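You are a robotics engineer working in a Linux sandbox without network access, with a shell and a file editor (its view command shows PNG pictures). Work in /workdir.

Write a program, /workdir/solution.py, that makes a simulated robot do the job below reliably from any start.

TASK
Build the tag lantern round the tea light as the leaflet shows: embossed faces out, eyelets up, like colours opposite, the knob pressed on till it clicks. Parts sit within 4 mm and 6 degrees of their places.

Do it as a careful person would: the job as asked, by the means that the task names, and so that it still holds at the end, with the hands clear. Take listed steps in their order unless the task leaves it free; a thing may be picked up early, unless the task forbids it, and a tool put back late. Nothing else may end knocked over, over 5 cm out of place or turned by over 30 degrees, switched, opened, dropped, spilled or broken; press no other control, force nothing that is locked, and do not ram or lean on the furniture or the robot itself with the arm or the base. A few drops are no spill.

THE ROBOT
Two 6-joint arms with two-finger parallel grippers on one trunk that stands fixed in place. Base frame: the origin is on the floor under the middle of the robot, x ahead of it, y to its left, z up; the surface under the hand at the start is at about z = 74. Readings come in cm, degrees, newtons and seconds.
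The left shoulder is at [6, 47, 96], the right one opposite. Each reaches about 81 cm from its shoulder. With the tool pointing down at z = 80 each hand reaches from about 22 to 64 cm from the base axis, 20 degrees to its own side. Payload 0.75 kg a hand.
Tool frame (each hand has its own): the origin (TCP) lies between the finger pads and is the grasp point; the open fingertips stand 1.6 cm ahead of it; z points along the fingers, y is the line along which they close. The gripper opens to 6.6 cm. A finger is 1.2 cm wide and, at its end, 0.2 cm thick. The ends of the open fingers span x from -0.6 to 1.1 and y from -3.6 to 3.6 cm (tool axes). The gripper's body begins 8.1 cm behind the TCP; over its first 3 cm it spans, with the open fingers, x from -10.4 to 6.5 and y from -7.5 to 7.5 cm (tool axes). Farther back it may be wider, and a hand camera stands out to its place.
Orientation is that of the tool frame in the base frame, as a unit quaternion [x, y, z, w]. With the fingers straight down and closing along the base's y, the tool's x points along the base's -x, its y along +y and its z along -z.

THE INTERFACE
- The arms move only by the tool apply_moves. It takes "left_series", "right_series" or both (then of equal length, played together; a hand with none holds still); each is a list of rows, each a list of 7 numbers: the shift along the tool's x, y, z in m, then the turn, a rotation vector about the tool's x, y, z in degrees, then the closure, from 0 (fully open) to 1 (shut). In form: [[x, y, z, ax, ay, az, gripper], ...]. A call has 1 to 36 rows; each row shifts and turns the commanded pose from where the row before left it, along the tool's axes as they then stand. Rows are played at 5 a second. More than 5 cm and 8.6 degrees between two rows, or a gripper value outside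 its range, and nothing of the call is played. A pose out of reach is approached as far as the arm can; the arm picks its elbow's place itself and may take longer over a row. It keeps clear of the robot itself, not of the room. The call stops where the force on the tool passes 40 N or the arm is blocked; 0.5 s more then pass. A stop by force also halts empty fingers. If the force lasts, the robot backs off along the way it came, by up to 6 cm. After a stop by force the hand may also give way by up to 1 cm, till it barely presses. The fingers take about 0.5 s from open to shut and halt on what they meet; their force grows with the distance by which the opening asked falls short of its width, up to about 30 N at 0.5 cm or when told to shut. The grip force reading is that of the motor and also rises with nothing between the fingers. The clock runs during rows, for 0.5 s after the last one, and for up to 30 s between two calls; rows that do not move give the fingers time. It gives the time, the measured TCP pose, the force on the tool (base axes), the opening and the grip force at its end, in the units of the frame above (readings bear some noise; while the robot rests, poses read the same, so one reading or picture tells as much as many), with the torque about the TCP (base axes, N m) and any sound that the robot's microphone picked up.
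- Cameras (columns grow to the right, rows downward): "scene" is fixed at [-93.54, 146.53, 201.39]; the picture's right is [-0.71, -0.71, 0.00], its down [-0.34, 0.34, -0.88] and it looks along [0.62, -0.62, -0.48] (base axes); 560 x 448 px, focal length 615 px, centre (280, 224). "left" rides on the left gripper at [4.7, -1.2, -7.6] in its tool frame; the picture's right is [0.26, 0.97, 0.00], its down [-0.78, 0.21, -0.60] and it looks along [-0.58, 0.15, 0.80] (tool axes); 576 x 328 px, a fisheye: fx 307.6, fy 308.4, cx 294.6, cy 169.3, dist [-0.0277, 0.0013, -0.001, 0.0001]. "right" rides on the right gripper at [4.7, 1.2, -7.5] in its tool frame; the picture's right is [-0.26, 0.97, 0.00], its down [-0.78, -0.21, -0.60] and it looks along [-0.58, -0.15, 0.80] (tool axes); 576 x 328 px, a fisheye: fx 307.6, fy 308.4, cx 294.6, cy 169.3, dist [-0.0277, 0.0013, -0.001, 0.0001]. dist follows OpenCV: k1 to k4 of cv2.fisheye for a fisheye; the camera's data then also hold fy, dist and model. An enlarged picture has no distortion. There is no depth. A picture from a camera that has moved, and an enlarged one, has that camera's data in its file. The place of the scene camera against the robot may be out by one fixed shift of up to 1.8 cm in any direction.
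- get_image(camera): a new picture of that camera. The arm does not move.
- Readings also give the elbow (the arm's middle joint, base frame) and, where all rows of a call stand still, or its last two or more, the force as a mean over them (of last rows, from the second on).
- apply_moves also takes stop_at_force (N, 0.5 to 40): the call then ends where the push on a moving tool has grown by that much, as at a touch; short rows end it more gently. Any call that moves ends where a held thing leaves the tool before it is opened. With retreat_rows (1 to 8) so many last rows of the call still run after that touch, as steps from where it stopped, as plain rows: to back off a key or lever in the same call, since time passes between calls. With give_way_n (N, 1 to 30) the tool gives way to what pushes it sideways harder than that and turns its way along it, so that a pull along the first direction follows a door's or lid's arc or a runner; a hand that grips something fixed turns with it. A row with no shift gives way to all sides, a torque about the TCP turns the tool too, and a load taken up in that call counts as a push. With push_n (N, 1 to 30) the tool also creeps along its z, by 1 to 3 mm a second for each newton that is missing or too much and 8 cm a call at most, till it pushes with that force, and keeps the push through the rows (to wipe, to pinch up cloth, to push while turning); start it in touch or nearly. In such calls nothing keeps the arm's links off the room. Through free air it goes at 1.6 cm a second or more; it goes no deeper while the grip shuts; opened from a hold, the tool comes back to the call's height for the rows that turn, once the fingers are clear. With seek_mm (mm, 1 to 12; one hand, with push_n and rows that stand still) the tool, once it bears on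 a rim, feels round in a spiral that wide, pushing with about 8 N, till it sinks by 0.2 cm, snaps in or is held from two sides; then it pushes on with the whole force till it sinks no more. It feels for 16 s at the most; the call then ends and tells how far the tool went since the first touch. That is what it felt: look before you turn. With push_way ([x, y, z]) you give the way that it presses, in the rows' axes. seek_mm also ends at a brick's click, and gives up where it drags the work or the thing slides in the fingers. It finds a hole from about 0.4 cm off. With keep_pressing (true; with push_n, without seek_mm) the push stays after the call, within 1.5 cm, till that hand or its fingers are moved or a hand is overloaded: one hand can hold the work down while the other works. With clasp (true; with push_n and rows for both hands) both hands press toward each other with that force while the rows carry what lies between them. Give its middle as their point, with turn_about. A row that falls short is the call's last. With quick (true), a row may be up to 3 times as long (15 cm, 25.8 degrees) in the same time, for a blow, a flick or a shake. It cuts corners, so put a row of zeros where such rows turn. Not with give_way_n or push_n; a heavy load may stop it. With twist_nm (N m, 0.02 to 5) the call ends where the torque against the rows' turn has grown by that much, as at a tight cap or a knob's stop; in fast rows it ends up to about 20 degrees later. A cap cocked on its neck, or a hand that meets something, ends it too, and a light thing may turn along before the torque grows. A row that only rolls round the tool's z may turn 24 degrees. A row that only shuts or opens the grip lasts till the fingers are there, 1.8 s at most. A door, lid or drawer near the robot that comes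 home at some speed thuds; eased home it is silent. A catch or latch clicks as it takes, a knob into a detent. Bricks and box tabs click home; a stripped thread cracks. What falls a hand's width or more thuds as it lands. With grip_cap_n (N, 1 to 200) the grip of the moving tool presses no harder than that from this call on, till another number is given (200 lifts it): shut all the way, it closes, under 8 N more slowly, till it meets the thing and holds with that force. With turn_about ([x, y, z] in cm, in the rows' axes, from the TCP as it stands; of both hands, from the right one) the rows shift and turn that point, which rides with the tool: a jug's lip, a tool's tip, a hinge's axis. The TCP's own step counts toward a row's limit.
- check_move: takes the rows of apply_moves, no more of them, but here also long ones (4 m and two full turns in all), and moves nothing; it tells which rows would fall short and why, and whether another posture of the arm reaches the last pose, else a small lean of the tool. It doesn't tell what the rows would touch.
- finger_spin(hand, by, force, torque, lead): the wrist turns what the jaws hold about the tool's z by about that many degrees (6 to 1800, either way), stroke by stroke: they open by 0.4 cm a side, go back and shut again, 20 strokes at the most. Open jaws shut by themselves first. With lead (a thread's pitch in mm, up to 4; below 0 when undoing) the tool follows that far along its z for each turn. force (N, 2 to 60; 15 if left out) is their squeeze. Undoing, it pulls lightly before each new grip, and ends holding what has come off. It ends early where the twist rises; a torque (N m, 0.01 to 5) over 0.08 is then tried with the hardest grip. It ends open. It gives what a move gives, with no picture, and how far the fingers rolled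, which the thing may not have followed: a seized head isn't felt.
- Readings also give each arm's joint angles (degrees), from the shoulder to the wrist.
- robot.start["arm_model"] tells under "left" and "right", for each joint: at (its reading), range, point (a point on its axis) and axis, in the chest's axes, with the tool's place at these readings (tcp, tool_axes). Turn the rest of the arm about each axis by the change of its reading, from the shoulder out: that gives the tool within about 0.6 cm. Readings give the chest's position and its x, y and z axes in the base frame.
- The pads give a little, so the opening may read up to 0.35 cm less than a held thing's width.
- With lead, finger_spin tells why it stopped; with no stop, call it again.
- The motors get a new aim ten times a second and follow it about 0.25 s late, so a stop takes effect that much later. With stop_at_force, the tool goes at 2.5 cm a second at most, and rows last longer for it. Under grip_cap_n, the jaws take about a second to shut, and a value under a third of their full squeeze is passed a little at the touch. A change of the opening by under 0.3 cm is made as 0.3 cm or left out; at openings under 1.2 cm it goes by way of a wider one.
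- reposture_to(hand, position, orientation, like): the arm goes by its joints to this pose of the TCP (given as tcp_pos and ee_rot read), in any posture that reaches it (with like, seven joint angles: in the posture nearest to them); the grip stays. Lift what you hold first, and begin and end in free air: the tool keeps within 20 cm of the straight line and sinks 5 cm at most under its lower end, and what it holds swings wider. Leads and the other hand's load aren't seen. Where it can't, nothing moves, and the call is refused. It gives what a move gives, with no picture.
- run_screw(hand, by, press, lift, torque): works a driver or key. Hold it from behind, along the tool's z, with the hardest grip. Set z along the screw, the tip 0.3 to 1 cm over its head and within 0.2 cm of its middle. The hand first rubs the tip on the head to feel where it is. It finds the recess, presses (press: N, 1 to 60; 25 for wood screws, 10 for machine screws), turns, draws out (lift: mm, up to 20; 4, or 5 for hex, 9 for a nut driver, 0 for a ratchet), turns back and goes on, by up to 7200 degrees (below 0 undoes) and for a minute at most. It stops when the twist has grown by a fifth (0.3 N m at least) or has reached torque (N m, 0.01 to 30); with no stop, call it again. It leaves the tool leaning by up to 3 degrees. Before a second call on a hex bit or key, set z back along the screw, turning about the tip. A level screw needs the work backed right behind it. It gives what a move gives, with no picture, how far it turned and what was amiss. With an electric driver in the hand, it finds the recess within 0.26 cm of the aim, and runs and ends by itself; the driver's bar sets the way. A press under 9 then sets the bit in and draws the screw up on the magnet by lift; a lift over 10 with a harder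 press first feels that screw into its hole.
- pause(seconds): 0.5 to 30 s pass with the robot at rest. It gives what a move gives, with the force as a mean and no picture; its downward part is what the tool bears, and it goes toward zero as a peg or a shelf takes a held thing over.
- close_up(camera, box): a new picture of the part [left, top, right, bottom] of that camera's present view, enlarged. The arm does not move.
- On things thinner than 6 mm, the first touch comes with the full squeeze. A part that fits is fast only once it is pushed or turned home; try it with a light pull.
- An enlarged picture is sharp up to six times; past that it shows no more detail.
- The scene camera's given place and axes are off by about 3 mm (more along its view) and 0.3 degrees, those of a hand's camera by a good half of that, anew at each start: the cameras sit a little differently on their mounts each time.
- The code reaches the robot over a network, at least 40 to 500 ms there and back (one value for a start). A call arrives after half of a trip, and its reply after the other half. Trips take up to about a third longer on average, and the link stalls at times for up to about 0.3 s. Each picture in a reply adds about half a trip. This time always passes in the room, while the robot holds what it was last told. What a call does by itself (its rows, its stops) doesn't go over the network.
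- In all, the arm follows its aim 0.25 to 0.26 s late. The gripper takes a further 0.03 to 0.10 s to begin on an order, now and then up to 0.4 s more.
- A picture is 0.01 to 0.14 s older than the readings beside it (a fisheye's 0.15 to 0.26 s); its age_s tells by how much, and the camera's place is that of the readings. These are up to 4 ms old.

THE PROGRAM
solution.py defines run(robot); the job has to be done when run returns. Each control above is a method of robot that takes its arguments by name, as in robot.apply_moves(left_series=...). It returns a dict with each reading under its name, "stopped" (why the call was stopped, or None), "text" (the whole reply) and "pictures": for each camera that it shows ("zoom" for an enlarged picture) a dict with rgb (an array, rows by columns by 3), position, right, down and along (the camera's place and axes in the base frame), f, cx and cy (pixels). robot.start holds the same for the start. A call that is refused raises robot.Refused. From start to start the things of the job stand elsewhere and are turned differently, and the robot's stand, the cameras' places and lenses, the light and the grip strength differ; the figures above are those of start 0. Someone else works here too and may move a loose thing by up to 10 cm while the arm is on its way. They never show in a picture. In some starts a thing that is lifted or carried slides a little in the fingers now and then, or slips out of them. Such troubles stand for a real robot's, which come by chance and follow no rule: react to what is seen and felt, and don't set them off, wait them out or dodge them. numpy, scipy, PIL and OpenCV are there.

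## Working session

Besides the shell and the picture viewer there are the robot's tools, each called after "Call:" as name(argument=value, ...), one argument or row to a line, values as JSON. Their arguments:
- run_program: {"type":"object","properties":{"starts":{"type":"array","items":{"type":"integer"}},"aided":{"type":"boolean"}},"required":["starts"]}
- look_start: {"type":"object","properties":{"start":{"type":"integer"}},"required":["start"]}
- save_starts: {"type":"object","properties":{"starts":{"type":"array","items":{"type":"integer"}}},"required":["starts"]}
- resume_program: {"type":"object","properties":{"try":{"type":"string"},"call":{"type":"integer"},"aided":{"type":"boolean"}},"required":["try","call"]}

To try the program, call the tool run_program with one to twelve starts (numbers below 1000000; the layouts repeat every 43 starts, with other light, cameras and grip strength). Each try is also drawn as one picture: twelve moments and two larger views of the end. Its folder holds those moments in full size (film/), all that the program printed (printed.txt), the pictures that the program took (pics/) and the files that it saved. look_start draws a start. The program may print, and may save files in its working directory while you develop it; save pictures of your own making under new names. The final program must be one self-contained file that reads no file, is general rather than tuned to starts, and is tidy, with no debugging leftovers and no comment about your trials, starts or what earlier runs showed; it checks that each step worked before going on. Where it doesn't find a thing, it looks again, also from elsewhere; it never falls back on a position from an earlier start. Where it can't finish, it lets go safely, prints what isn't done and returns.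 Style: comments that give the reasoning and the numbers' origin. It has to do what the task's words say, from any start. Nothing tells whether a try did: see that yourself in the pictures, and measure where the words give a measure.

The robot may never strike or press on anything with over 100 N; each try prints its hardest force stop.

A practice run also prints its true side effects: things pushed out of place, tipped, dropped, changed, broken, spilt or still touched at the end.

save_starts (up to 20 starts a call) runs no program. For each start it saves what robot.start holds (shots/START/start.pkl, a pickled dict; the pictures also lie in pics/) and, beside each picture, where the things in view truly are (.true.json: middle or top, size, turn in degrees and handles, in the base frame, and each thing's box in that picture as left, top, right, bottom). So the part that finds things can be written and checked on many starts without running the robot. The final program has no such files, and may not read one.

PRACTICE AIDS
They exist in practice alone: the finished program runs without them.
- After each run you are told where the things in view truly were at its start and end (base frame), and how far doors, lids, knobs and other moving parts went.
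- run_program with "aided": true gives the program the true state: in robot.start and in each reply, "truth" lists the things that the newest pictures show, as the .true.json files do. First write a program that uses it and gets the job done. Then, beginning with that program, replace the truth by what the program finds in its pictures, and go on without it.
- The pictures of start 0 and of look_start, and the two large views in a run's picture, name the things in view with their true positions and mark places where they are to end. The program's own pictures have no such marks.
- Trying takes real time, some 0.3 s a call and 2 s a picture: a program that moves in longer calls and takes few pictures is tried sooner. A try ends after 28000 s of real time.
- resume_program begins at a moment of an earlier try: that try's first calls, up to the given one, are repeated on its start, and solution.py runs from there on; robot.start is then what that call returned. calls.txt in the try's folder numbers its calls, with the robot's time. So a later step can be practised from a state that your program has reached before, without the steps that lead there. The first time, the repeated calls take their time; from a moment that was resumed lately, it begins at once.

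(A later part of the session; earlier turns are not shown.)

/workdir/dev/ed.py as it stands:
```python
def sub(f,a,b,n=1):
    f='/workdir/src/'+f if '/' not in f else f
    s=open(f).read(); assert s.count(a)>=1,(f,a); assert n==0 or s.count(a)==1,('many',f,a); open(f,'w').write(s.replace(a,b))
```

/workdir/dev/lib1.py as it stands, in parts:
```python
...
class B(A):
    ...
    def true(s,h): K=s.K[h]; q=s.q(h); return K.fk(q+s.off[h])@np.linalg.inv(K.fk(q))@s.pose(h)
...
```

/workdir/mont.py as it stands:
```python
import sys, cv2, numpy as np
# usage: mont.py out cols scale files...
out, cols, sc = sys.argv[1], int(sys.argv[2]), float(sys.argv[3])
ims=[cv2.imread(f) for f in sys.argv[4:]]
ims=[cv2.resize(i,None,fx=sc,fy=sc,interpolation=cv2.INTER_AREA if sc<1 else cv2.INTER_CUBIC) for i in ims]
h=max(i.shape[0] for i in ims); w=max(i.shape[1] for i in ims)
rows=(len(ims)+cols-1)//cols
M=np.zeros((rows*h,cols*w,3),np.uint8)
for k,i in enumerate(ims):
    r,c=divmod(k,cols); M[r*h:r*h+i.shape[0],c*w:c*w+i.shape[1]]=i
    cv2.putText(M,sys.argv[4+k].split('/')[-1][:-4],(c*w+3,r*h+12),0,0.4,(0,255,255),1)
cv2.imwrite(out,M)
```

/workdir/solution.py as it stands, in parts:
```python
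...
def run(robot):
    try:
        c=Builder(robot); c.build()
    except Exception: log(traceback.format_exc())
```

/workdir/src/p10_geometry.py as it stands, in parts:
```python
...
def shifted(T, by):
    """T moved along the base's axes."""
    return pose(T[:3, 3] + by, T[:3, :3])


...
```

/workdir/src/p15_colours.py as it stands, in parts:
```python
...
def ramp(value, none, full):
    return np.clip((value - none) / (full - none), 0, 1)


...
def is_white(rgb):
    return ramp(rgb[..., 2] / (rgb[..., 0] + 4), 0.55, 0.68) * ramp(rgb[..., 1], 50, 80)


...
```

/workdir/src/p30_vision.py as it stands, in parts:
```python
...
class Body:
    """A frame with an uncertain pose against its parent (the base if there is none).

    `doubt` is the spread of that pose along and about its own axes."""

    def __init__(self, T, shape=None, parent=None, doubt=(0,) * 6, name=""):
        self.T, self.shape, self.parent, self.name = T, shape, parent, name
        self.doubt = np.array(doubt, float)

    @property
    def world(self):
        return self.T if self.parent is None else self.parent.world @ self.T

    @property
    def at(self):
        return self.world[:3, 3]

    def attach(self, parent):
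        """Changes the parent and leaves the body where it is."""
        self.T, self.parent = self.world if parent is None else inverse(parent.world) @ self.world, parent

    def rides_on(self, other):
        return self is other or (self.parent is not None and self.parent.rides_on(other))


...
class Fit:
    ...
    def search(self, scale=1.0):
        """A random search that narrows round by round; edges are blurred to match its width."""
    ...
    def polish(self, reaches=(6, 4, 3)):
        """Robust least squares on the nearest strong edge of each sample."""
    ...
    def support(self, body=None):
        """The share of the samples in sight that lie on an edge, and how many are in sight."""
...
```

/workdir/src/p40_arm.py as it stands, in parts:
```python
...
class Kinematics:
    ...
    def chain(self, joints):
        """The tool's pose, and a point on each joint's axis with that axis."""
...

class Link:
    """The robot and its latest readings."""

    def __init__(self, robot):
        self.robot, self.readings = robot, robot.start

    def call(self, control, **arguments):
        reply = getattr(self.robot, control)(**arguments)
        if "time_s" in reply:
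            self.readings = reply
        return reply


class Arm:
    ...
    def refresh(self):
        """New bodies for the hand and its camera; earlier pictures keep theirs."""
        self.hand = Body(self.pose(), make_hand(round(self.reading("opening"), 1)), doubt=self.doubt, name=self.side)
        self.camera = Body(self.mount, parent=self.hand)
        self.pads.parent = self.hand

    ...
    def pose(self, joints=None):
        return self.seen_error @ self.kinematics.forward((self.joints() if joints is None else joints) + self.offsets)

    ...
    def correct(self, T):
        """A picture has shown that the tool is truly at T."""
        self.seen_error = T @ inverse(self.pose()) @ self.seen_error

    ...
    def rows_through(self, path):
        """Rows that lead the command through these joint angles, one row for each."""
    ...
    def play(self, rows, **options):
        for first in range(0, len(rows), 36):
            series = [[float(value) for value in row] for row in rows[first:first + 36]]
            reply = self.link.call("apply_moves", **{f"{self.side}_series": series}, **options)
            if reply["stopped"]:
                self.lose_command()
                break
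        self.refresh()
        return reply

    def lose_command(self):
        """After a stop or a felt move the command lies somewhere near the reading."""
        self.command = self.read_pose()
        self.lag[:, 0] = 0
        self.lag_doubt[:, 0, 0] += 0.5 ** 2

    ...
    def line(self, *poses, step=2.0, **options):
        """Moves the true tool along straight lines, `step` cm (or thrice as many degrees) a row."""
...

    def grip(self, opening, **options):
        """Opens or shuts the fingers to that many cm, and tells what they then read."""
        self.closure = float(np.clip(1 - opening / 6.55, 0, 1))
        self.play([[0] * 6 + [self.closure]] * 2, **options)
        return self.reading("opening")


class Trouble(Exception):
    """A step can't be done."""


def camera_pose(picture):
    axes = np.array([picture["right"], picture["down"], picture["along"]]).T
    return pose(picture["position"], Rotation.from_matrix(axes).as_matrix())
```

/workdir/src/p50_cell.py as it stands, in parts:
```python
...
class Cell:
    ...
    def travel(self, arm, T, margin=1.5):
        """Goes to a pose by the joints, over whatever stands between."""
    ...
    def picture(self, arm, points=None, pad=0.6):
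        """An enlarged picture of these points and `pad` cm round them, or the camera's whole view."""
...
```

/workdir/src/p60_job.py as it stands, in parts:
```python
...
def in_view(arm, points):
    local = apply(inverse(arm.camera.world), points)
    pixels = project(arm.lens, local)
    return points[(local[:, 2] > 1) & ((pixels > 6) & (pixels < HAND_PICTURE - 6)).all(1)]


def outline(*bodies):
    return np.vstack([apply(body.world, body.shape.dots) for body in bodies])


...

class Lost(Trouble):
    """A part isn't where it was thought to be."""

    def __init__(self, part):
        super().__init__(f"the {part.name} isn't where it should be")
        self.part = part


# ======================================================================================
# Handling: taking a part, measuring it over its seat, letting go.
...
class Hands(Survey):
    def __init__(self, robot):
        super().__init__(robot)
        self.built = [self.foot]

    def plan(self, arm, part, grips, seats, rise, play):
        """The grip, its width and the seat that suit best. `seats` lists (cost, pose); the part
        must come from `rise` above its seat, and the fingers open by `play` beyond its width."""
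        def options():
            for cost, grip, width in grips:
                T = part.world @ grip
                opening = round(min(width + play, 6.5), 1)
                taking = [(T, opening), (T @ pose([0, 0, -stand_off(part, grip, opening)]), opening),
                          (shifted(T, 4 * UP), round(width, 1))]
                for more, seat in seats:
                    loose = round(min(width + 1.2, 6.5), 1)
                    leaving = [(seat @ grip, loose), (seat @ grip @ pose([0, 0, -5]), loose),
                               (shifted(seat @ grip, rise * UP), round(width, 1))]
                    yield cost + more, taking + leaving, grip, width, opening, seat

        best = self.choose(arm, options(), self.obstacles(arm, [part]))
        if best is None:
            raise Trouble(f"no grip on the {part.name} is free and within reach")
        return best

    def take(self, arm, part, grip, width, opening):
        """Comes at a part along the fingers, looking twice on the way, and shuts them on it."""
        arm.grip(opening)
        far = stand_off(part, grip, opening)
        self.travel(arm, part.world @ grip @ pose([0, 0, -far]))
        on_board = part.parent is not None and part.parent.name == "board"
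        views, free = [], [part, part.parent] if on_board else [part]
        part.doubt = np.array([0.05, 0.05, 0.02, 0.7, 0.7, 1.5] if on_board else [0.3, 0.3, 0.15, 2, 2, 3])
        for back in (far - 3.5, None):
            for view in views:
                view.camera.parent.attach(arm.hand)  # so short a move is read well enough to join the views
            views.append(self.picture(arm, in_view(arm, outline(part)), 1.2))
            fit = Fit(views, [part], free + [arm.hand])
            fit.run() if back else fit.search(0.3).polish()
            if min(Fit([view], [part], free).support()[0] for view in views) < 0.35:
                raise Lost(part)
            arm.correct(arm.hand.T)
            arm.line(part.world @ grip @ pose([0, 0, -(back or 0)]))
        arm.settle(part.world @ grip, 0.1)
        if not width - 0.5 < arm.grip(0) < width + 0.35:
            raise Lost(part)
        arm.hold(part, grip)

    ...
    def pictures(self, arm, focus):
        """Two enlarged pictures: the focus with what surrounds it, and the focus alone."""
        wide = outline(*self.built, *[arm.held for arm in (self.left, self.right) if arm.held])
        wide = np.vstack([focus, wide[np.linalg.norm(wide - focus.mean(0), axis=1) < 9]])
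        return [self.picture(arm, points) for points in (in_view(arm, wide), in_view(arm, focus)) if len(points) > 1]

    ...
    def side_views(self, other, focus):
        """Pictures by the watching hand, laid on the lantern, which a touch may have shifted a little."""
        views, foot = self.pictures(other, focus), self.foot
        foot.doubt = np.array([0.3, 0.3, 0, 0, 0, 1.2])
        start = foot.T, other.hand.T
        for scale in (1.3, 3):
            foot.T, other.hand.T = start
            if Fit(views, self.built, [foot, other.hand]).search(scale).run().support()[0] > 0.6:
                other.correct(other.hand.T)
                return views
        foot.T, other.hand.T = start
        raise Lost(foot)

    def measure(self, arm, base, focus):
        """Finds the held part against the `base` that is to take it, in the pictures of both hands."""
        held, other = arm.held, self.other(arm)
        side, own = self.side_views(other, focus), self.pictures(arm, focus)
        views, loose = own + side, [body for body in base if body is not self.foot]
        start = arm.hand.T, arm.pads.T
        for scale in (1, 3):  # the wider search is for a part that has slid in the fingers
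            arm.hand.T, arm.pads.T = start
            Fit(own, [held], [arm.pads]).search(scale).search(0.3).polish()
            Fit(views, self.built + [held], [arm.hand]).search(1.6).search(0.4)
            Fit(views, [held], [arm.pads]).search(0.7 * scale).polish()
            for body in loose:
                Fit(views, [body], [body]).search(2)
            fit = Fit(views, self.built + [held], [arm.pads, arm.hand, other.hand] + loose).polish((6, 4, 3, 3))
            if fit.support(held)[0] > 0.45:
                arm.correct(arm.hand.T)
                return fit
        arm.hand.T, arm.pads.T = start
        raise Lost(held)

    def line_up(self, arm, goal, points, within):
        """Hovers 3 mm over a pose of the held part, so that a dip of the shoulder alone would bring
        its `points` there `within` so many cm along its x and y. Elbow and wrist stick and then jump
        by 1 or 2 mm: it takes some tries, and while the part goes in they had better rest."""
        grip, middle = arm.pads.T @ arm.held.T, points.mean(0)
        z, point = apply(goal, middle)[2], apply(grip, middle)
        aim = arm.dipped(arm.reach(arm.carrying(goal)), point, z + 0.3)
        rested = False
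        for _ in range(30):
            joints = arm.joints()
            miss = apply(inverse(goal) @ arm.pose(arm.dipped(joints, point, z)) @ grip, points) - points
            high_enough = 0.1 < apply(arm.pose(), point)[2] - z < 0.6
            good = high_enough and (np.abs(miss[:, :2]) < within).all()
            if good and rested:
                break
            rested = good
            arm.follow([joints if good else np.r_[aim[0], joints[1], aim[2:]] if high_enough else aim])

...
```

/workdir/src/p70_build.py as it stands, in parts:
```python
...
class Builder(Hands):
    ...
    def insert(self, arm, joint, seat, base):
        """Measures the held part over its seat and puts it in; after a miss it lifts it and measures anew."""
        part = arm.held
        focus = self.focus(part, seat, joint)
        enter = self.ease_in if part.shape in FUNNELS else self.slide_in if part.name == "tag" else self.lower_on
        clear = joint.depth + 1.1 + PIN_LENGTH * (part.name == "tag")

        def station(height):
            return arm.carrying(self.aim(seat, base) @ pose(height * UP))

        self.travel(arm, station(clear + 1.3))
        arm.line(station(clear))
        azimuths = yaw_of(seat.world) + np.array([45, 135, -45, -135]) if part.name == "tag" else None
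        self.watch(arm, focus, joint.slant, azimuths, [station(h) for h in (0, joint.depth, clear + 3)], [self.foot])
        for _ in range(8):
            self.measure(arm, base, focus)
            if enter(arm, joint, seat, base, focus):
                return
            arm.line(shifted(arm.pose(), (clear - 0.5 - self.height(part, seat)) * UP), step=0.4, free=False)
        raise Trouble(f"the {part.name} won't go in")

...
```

```bash
cd /workdir && ls runs/026_start7 | head -80; tail -30 runs/026_start7/log.txt; ls runs/026_start7/pics | tail; tail -8 runs/026_start7/calls.txt | cut -c1-250; head -3 runs/026_start7/moves.txt | cut -c1-250
```

```text
calls.txt
cp_02.pkl
cp_03.pkl
cp_04.pkl
cp_05.pkl
cp_06.pkl
film
film.png
kd.npy
log.txt
moves.txt
pics
printed.txt
solution.py
v0004_001_ex_foot.jpg
v0005_002_ex_foot.jpg
v0008_003_ex_foot.jpg
v0011_004_ex_foot.jpg
v0015_005_ex_foot.jpg
v0018_006_ex_foot.jpg
v0021_007_ex_foot.jpg
v0028_008_over.jpg
v0035_009_over.jpg
v0038_010_board.jpg
v0041_011_board.jpg
v0044_012_ex_frame.jpg
v0046_013_in_frame.jpg
v0050_014_ex_tealight.jpg
v0052_015_in_tealight.jpg
v0055_016_ex_roof.jpg
v0057_017_in_roof.jpg
v0064_018_take.jpg
v0086_019_over.jpg
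v0089_020_ex_tealight.jpg
v0091_021_in_tealight.jpg
v0098_022_take.jpg
v0114_023_m_tealight.jpg
v0119_024_m_tealight.jpg
v0131_025_c_tealight.jpg
v0138_026_take.jpg
v0149_027_m_post.jpg
v0154_028_m_post.jpg
v0166_029_c_post.jpg
v0173_030_take.jpg
v0186_031_m_post.jpg
v0191_032_m_post.jpg
v0206_033_c_post.jpg
v0213_034_take.jpg
v0226_035_m_post.jpg
v0231_036_m_post.jpg
v0239_037_c_post.jpg
v0246_038_take.jpg
v0264_039_m_post.jpg
v0269_040_m_post.jpg
v0279_041_c_post.jpg
    self.take(arm, part, grip, width, opening)
    ~~~~~~~~~^^^^^^^^^^^^^^^^^^^^^^^^^^^^^^^^^
  File "/workdir/dev/dev.py", line 31, in w
    r=f(self,*a,**k); g(self,r,*a,**k); return r
  File "/workdir/src/p60_job.py", line 141, in take
    raise Lost(part)
load.Lost: the tag isn't where it should be

During handling of the above exception, another exception occurred:

Traceback (most recent call last):
  File "solution.py", line 5, in run
    c=Builder(robot); c.build()
                      ~~~~~~~^^
  File "/workdir/src/p70_build.py", line 38, in build
    self.set_tags()
    ~~~~~~~~~~~~~^^
  File "/workdir/src/p70_build.py", line 120, in set_tags
    self.fit(self.right, tag, self.foot, [upright(PITCH * heading(side), side) for side in allowed], self.posts)
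    ~~~~~~~~^^^^^^^^^^^^^^^^^^^^^^^^^^^^^^^^^^^^^^^^^^^^^^^^^^^^^^^^^^^^^^^^^^^^^^^^^^^^^^^^^^^^^^^^^^^^^^^^^^^^
  File "/workdir/dev/dev.py", line 31, in w
    r=f(self,*a,**k); g(self,r,*a,**k); return r
  File "/workdir/src/p70_build.py", line 143, in fit
    self.find(arm, part)
    ~~~~~~~~~^^^^^^^^^^^
  File "/workdir/src/p55_survey.py", line 207, in find
    look = LOOKS[part.shape]
           ~~~~~^^^^^^^^^^^^
KeyError: <load.Shape object at 0x7f48bc495850>

319_zoom.json
319_zoom.png
320_zoom.json
320_zoom.png
321_zoom.json
321_zoom.png
325_zoom.json
325_zoom.png
327_zoom.json
327_zoom.png
280 590.1 s apply_moves
281 591.7 s apply_moves
282 599.2 s apply_moves
283 599.6 s close_up
284 601.3 s apply_moves
285 601.7 s close_up
286 603.4 s apply_moves
287 605.5 s apply_moves
1 apply_moves right 14 {} t 3.6 [32.01, -40.1, 105.2] q [14.6, -17.2, 0.0, 109.6, 0.3, 87.3, -5.0] F [4.6, 1.3, 2.5] op 6.61  []
2 apply_moves left 17 {} t 8.0 [40.26, 6.46, 93.92] q [48.0, 27.1, 0.0, 75.9, 5.3, 63.1, -19.8] F [5.2, -5.9, 0.8] op 6.61  []
6 apply_moves left 27 {} t 16.6 [18.59, 10.7, 94.75] q [79.1, -5.3, 0.0, 124.2, -26.8, 37.6, 53.1] F [2.2, -5.7, -0.1] op 6.61  []
```

```bash
cd /workdir && python mont.py /tmp/a.png 2 1 runs/026_start7/pics/325_zoom.png runs/026_start7/pics/327_zoom.png && ls shots/0 shots/0/pics && cat shots/10/pics/*scene.true.json | head -c 3500
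```

```text
shots/0:
pics
start.pkl

shots/0/pics:
000_left.json
000_left.png
000_left.true.json
000_right.json
000_right.png
000_right.true.json
000_scene.json
000_scene.png
000_scene.true.json
{"time_s": 0.0, "things": [{"name": "lantern foot", "centre": [38.7, -4.3, 75.1], "size": [10.0, 10.0, 2.2], "yaw": 88.0, "tilt": 0, "foot_top_z": [74.0, 76.2], "box": [275, 244, 344, 278]}, {"name": "battery tea light", "centre": [45.5, 23.1, 76.6], "size": [3.8, 3.8, 3.6], "yaw": 59.0, "tilt": 0, "foot_top_z": [74.8, 78.4], "box": [212, 298, 243, 332]}, {"name": "grooved post", "centre": [56.0, 34.8, 81.5], "size": [1.6, 1.6, 13.4], "yaw": -86.0, "tilt": 0, "foot_top_z": [74.8, 88.2], "box": [84, 244, 113, 355]}, {"name": "grooved post", "centre": [56.4, 28.8, 81.5], "size": [1.6, 1.6, 13.4], "yaw": -86.0, "tilt": 0, "foot_top_z": [74.8, 88.2], "box": [108, 229, 133, 332]}, {"name": "grooved post", "centre": [56.8, 22.8, 81.5], "size": [1.6, 1.6, 13.4], "yaw": -86.0, "tilt": 0, "foot_top_z": [74.8, 88.2], "box": [128, 217, 150, 312]}, {"name": "grooved post", "centre": [57.2, 16.9, 81.5], "size": [1.6, 1.6, 13.4], "yaw": -86.0, "tilt": 0, "foot_top_z": [74.8, 88.2], "box": [144, 207, 164, 295]}, {"name": "pink pierced tag", "centre": [49.0, -23.0, 80.2], "size": [5.4, 10.8, 0.2], "yaw": -90.0, "tilt": 90, "foot_top_z": [74.8, 85.6], "box": [269, 177, 275, 235]}, {"name": "teal pierced tag", "centre": [49.0, -34.0, 80.2], "size": [5.4, 10.8, 0.2], "yaw": -90.0, "tilt": 90, "foot_top_z": [74.8, 85.6], "box": [279, 169, 285, 217]}, {"name": "pink pierced tag", "centre": [55.0, -34.0, 80.2], "size": [5.4, 10.8, 0.2], "yaw": -90.0, "tilt": 90, "foot_top_z": [74.8, 85.6], "box": [251, 168, 258, 221]}, {"name": "teal pierced tag", "centre": [55.0, -23.0, 80.2], "size": [5.4, 10.8, 0.2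], "yaw": -90.0, "tilt": 90, "foot_top_z": [74.8, 85.6], "box": [238, 176, 247, 233]}, {"name": "lantern top frame", "centre": [42.4, 37.7, 75.6], "size": [9.0, 9.0, 1.0], "yaw": -155.0, "tilt": 11, "foot_top_z": [74.0, 77.3], "box": [167, 342, 272, 425]}, {"name": "copper roof", "centre": [33.8, -32.2, 77.5], "size": [8.6, 8.6, 5.2], "yaw": -159.0, "tilt": 1, "foot_top_z": [74.7, 80.2], "box": [326, 199, 377, 225]}, {"name": "roof knob", "centre": [42.0, -48.1, 75.0], "size": [2.0, 2.0, 2.2], "yaw": -8.0, "tilt": 90, "foot_top_z": [73.8, 76.2], "box": [317, 201, 326, 210]}, {"name": "lantern tag board", "centre": [45.0, -28.5, 75.5], "size": [26.0, 26.0, 3.0], "yaw": -90.0, "tilt": 0, "foot_top_z": [74.0, 77.0], "box": [219, 205, 360, 249]}, {"name": "lantern post board", "centre": [48.1, 25.3, 75.1], "size": [26.0, 26.0, 2.2], "yaw": -86.0, "tilt": 0, "foot_top_z": [74.0, 76.2], "box": [47, 287, 314, 400]}, {"name": "lantern leaflet", "centre": [76.7, -5.0, 87.3], "size": [42.0, 19.3, 26.5], "yaw": -92.0, "tilt": 0, "foot_top_z": [74.0, 100.5], "box": [0, 100, 194, 300]}]}
```

View /tmp/a.png

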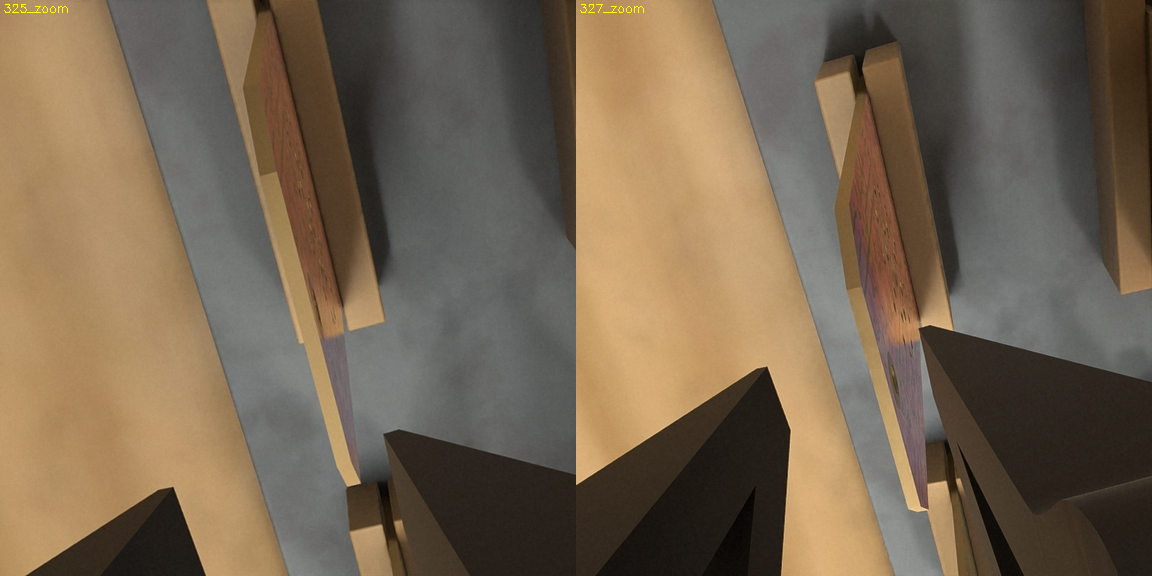

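```bash
cd /workdir && cat dev/ed.py && grep -n "left the tool" -r runs/026_start1/moves.txt | cut -c1-600; grep -h -o "heard[^']*" runs/*/moves.txt | sort | uniq -c; grep -n "tealight\|tea light" runs/026_start7/log.txt | cut -c1-200 | head; cat runs/026_start10/printed.txt | tail -20; python - <<'E'
import json,glob
for s in range(32):
    T=json.load(open(f'shots/{s}/pics/000_scene.true.json'))['things']
    k=[t for t in T if 'knob' in t['name']]
    print(s,[(t['centre'],t['tilt']) for t in k],end='; ')
E
```

```text
def sub(f,a,b,n=1):
    f='/workdir/src/'+f if '/' not in f else f
    s=open(f).read(); assert s.count(a)>=1,(f,a); assert n==0 or s.count(a)==1,('many',f,a); open(f,'w').write(s.replace(a,b))
415:597 apply_moves left 36 {} t 1080.2 [50.37, 31.52, 85.58] q [24.9, 29.3, 0.0, 89.1, -15.3, 61.1, 74.8] F [1.8, -0.2, 0.7] op 0.0 STOP stopped in row 6 (left hand): the held thing left the tool; the commanded pose is now the measured one ['stopped in row 6 (left hand): the held thing left the tool; the commanded pose is now the measured one']
      1 heard: thud
13:  50   46s   examine tea light [47.5 13. ] share 0.84
14:  52   49s inspect True [  0.83 140.  ] tea light at [47.74 12.64 76.17] yaw 4 tilt 18.0 | err [ 0.54  0.34 -0.13] yaw 3 true tilt 19
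25:  71   65s plan left tea light pick lean 28 toward 59 x [-0.88 -0.29 -0.37] seat lean 15 toward -89 x [-0.02  0.97 -0.26] [34.79 -3.82 75.7 ] q [ 49.  58.  55. -25.  77.  77.] [ 58.  49.  68.  12. 
27:  89   79s   examine tea light [47.5 13. ] share 0.86
28:  91   81s inspect True [  0.83 139.  ] tea light at [47.72 12.66 76.16] yaw 3 tilt 18.0 | err [ 0.52  0.36 -0.14] yaw 2 true tilt 19
29:  92   82s plan left tea light pick lean 27 toward 59 x [-0.89 -0.27 -0.36] seat lean 15 toward -89 x [-0.02  0.97 -0.26] [34.79 -3.82 75.7 ] q [ 49.  58.  56. -25.  76.  75.] [ 58.  49.  68.  12. 
30:  98   86s   at grip [  0.53 140.  ] tea light at [47.75 12.84 76.21] yaw 3 tilt 18.6 | err [ 0.55  0.54 -0.09] yaw 2 true tilt 19
32: 105   88s took [  0.32 140.  ] open 3.65 F [-3.2, 4.0, 3.2] tea light at [47.73 12.86 76.23] yaw 3 tilt 18.7 | err [ 0.53  0.56 -0.07] yaw 2 true tilt 19
41: 131  112s confirm True [0.03 0.05 0.08] [-0.4  0.4 -1.1] [  0.82 200.  ] tea light at [34.79 -3.94 77.58] yaw -110 tilt 0.6 | err [0.49 0.36 0.08] yaw -0 true tilt 0
/workdir/dev/dev.py:59: RuntimeWarning: invalid value encountered in arccos
  z=G[:3,2]; return 'lean %.0f toward %.0f x %s'%(np.arccos(-z[2])/RAD,bearing(z),G[:3,0])
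0 [([52.1, -34.2, 75.9], 0)]; 1 [([47.5, -43.1, 75.1], 0)]; 2 [([44.0, -43.1, 75.1], 0)]; 3 [([40.9, -31.8, 75.9], 0)]; 4 [([40.0, -29.0, 75.9], 0)]; 5 [([46.4, -35.5, 75.9], 0)]; 6 [([51.8, -47.2, 75.1], 0)]; 7 [([35.1, -29.3, 75.9], 0)]; 8 [([46.2, -32.1, 75.9], 0)]; 9 [([43.6, -29.7, 75.9], 0)]; 10 [([42.0, -48.1, 75.0], 90)]; 11 [([44.7, -42.3, 75.9], 0)]; 12 [([46.3, -35.7, 75.9], 0)]; 13 [([40.2, -41.3, 75.9], 0)]; 14 [([41.7, -39.5, 75.9], 0)]; 15 [([46.2, -35.1, 75.9], 0)]; 16 [([51.3, -29.9, 75.9], 0)]; 17 [([44.1, -36.1, 75.9], 0)]; 18 [([42.3, -35.2, 75.9], 0)]; 19 [([40.6, -29.4, 75.9], 0)]; 20 [([45.1, -37.4, 75.9], 0)]; 21 [([39.7, -30.8, 75.9], 0)]; 22 [([51.4, -37.8, 75.9], 0)]; 23 [([44.7, -45.9, 75.1], 180)]; 24 [([47.8, -37.8, 75.9], 0)]; 25 [([51.7, -40.4, 75.9], 0)]; 26 [([50.9, -40.2, 75.9], 0)]; 27 [([47.9, -43.2, 75.1], 0)]; 28 [([49.9, -38.5, 75.9], 0)]; 29 [([38.4, -52.9, 75.1], 0)]; 30 [([47.6, -43.4, 75.1], 125)]; 31 [([50.3, -40.1, 75.9], 0)]; 
```

```bash
cd /workdir && sed -n 71,80p runs/026_start7/calls.txt; grep -n "^7[0-9] \|^8[0-3] " runs/026_start7/moves.txt | cut -c1-200; ls runs/026_start7/pics | grep zoom.png | tr '\n' ' ' | cut -c1-700; cp runs/026_start7/v0098_022_take.jpg /tmp/a.jpg
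```

```text
71 187.0 s apply_moves
72 188.9 s apply_moves
73 197.0 s apply_moves
74 199.3 s apply_moves
75 199.7 s close_up
76 201.4 s apply_moves
77 201.8 s close_up
78 203.3 s apply_moves
79 205.4 s apply_moves
80 206.9 s apply_moves
41:71 apply_moves right 25 {} t 187.0 [31.14, -39.89, 105.41] q [14.0, -18.3, 0.0, 110.2, 2.4, 88.4, -2.8] F [3.6, 2.4, 1.9] op 4.34  []
42:72 apply_moves left 2 {} t 188.9 [32.15, 39.35, 104.8] q [14.9, -16.7, 0.0, 109.9, 1.8, 86.2, -8.1] F [-0.3, 0.5, -0.8] op 5.6  []
43:73 apply_moves left 36 {} t 197.0 [45.69, 9.49, 88.87] q [52.0, 51.3, 0.0, 44.8, -24.1, 92.9, 70.5] F [-8.0, 10.0, -0.4] op 5.6  []
44:74 apply_moves left 7 {} t 199.3 [45.42, 8.96, 82.1] q [52.8, 56.6, 0.0, 48.0, -24.8, 86.0, 75.4] F [0.1, 0.0, 2.2] op 5.6  []
45:76 apply_moves left 3 {} t 201.4 [46.31, 11.5, 78.43] q [50.2, 56.7, 0.0, 55.0, -24.8, 79.3, 76.1] F [0.5, -0.9, -2.0] op 5.6  []
46:78 apply_moves left 2 {} t 203.3 [46.24, 11.49, 78.44] q [50.2, 56.7, 0.0, 55.0, -24.6, 79.4, 76.1] F [1.2, -2.4, -1.1] op 6.5  []
47:79 apply_moves left 6 {} t 205.4 [45.48, 9.73, 81.68] q [52.0, 56.6, 0.0, 48.9, -24.3, 86.1, 75.6] F [0.4, 0.0, -3.9] op 6.5  []
48:80 apply_moves right 3 {} t 206.9 [31.28, -39.85, 105.1] q [14.2, -17.6, 0.0, 110.2, 2.1, 88.3, -2.6] F [-2.9, -1.9, -1.7] op 4.34  []
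49:81 apply_moves left 19 {} t 211.6 [33.63, 12.78, 100.52] q [46.6, 22.1, 0.0, 70.9, 10.0, 95.4, 44.4] F [5.5, -6.6, 2.0] op 6.5  []
50:83 apply_moves left 11 {} t 215.3 [33.86, 26.51, 100.89] q [31.7, 4.2, 0.0, 95.6, 8.2, 89.6, 28.5] F [4.7, -4.4, 2.0] op 6.5  []
005_zoom.png 006_zoom.png 010_zoom.png 014_zoom.png 020_zoom.png 024_zoom.png 028_zoom.png 051_zoom.png 055_zoom.png 059_zoom.png 062_zoom.png 067_zoom.png 070_zoom.png 074_zoom.png 076_zoom.png 082_zoom.png 084_zoom.png 092_zoom.png 099_zoom.png 101_zoom.png 115_zoom.png 117_zoom.png 122_zoom.png 124_zoom.png 140_zoom.png 141_zoom.png 142_zoom.png 143_zoom.png 145_zoom.png 146_zoom.png 147_zoom.png 148_zoom.png 158_zoom.png 159_zoom.png 160_zoom.png 161_zoom.png 166_zoom.png 168_zoom.png 178_zoom.png 179_zoom.png 180_zoom.png 181_zoom.png 183_zoom.png 184_zoom.png 185_zoom.png 186_zoom.png 196_zoom.png 197_zoom.png 198_zoom.png 199_zoom.png 204_zoom.png 206_zoom.png 218_zoom.png 219_zoom.pn
```

View /workdir/runs/026_start7/v0098_022_take.jpg

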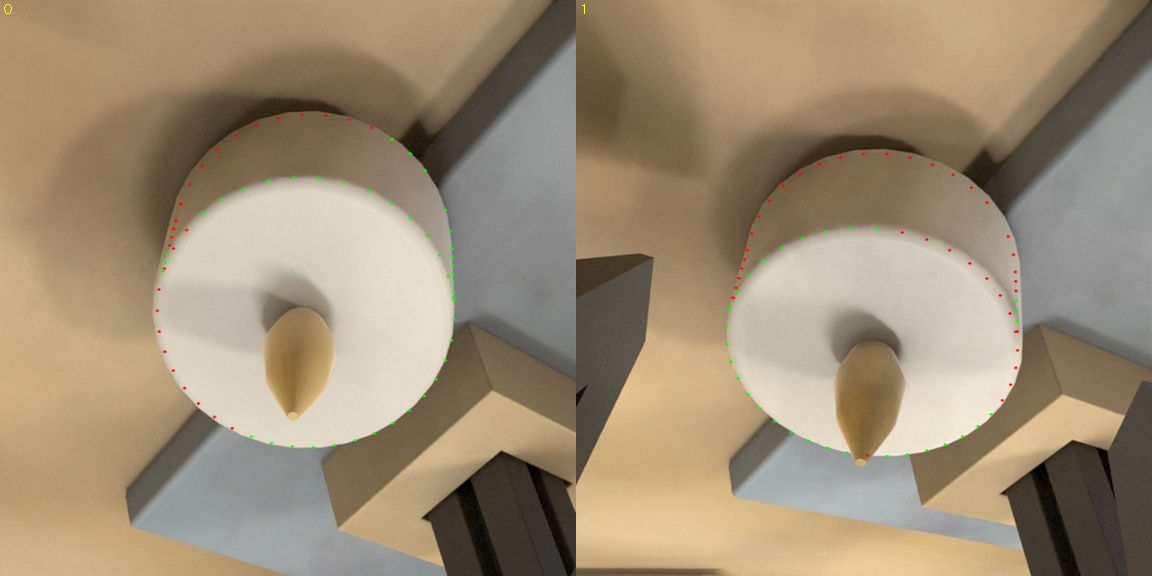

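```bash
cd /workdir && cp -r src src_026 && cat > /tmp/e.py <<'E'
import sys; sys.path.insert(0,'/workdir/dev')
from ed import sub
sub('p15_colours.py','''    return ramp(rgb[..., 2] / (rgb[..., 0] + 4), 0.55, 0.68) * ramp(rgb[..., 1], 50, 80)''',
'''    """In the shade, white takes on the table's brown."""
    return (0.35 + 0.65 * ramp(rgb[..., 2] / (rgb[..., 0] + 4), 0.55, 0.68)) * ramp(rgb[..., 1], 50, 80)''')
# slips
sub('p40_arm.py','''            reply = self.link.call("apply_moves", **{f"{self.side}_series": series}, **options)
            if reply["stopped"]:
                self.lose_command()
                break
        self.refresh()
        return reply
''','''            reply = self.link.call("apply_moves", **{f"{self.side}_series": series}, **options)
            if reply["stopped"]:
                self.lose_command()
                break
        self.refresh()
        if "left the tool" in (reply["stopped"] or ""):
            raise Slipped("it slipped out of the fingers")
        return reply
''')
sub('p40_arm.py','''    """A step can't be done."""
''','''    """A step can't be done."""


class Slipped(Trouble):
    """What was held has fallen."""


class Lost(Trouble):
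    """A part isn't where it was thought to be."""

    def __init__(self, part):
        super().__init__(f"the {part.name} isn't where it should be")
        self.part = part
''')
sub('p60_job.py','''class Lost(Trouble):
    """A part isn't where it was thought to be."""

    def __init__(self, part):
        super().__init__(f"the {part.name} isn't where it should be")
        self.part = part


''','')
sub('p40_arm.py','''    def grip(self, opening, **options):''','''    def bear_down(self, joints, depth):
        """Commands the tool `depth` cm below where it is held up at these joint angles. Each joint is
        wound up in proportion to its lever, so the push is straight down though the arm is springy."""
        T, points, axes = self.kinematics.chain(joints + self.offsets)
        levers = RAD * np.cross(axes, T[:3, 3] - points)[:, 2]
        wind = -levers * SOFTNESS
        aim = joints + self.lag[:, 0] + wind * depth / -(wind @ levers)
        return self.play(self.rows_through([aim, aim]))

    def grip(self, opening, **options):''')
sub('p40_arm.py','''

class Link:''','''SOFTNESS = np.array([1, 1, 1, 3, 3, 3])  # of the joints, against each other: the wrist has the smaller motors


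class Link:''')
# take
sub('p60_job.py','''        self.travel(arm, part.world @ grip @ pose([0, 0, -far]))
        on_board''','''        # A tag hardly shows edge-on, so the first look at it is from before its face.
        aside = 4.0 * part.world[:3, 0] * (part.name == "tag")
        self.travel(arm, shifted(part.world @ grip @ pose([0, 0, -far]), aside))
        on_board''')
sub('p60_job.py','''        for back in (far - 3.5, None):
            for view in views:
                view.camera.parent.attach(arm.hand)  # so short a move is read well enough to join the views
            views.append(self.picture(arm, in_view(arm, outline(part)), 1.2))
            fit = Fit(views, [part], free + [arm.hand])
            fit.run() if back else fit.search(0.3).polish()
            if min(Fit([view], [part], free).support()[0] for view in views) < 0.35:
                raise Lost(part)
            arm.correct(arm.hand.T)
            arm.line(part.world @ grip @ pose([0, 0, -(back or 0)]))
''','''        for way, enough in (((far, far - 3.5), 0.35), ((0,), 0.2)):
            for view in views:  # so short a move is read to about 0.5 mm, which joins the views
                view.camera.parent.attach(arm.hand)
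                view.camera.parent.doubt = np.array([0.05, 0.05, 0.05, 0.2, 0.2, 0.2])
            views.append(self.picture(arm, in_view(arm, outline(part)), 1.2))
            fit = Fit(views, [part], free + [view.camera.parent for view in views])
            fit.run() if len(views) == 1 else fit.search(0.3).polish()
            if Fit(views[-1:], [part], free).support()[0] < enough:
                raise Lost(part)
            arm.correct(arm.hand.T)
            arm.line(*[part.world @ grip @ pose([0, 0, -back]) for back in way])
''')
# landmarks
sub('p60_job.py','''    def plan(self, arm, part, grips, seats, rise, play):''','''    @property
    def landmarks(self):
        """What gives the lantern's place best: tags mirror their surroundings, and hide the tea light."""
        return [body for body in self.built if body.shape in (FOOT, POST, FRAME, ROOF)]

    def plan(self, arm, part, grips, seats, rise, play):''')
sub('p60_job.py','''Fit(views, self.built, [foot, other.hand])''','''Fit(views, self.landmarks, [foot, other.hand])''')
sub('p60_job.py','''    def measure(self, arm, base, focus):
        """Finds the held part against the `base` that is to take it, in the pictures of both hands."""
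        held, other = arm.held, self.other(arm)
        side, own = self.side_views(other, focus), self.pictures(arm, focus)
        views, loose = own + side, [body for body in base if body is not self.foot]
''','''    def measure(self, arm, base, focus, pushed=False):
        """Finds the held part against the `base` that is to take it, in the pictures of both hands.

        Posts stand all but straight, unless the part may have `pushed` them aside."""
        held, other, loose = arm.held, self.other(arm), [body for body in base if body is not self.foot]
        for body in loose:
            body.T = self.seats[body]
        side, own = self.side_views(other, focus), self.pictures(arm, focus)
        views, both = own + side, self.landmarks + [held]
''')
sub('p60_job.py','''            Fit(views, self.built + [held], [arm.hand]).search(1.6)''','''            Fit(views, both, [arm.hand]).search(1.6)''')
sub('p60_job.py','''                Fit(views, [body], [body]).search(2)
            fit = Fit(views, self.built + [held], [''','''                if pushed or body.shape is not POST:
                    Fit(views, [body], [body]).search(2)
            fit = Fit(views, both, [''')
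sub('p60_job.py','''        self.built = [self.foot]
''','''        self.built, self.seats = [self.foot], {}
''')
sub('p70_build.py','''        self.measure(arm, base, focus)
        tops =''','''        self.measure(arm, base, focus, pushed=True)
        tops =''')
sub('p60_job.py','''        for _ in range(30):
            joints = arm.joints()''','''        for attempt in range(24):
            joints = arm.joints()''')
sub('p60_job.py','''(np.abs(miss[:, :2]) < within).all()''','''(np.abs(miss[:, :2]) < np.add(within, 0.003 * attempt)).all()''')
E
python /tmp/e.py && python - <<'E'
import re
s=open('/workdir/src/p70_build.py').read()
print(s.count('self.built'))
E
```

```text
5
```

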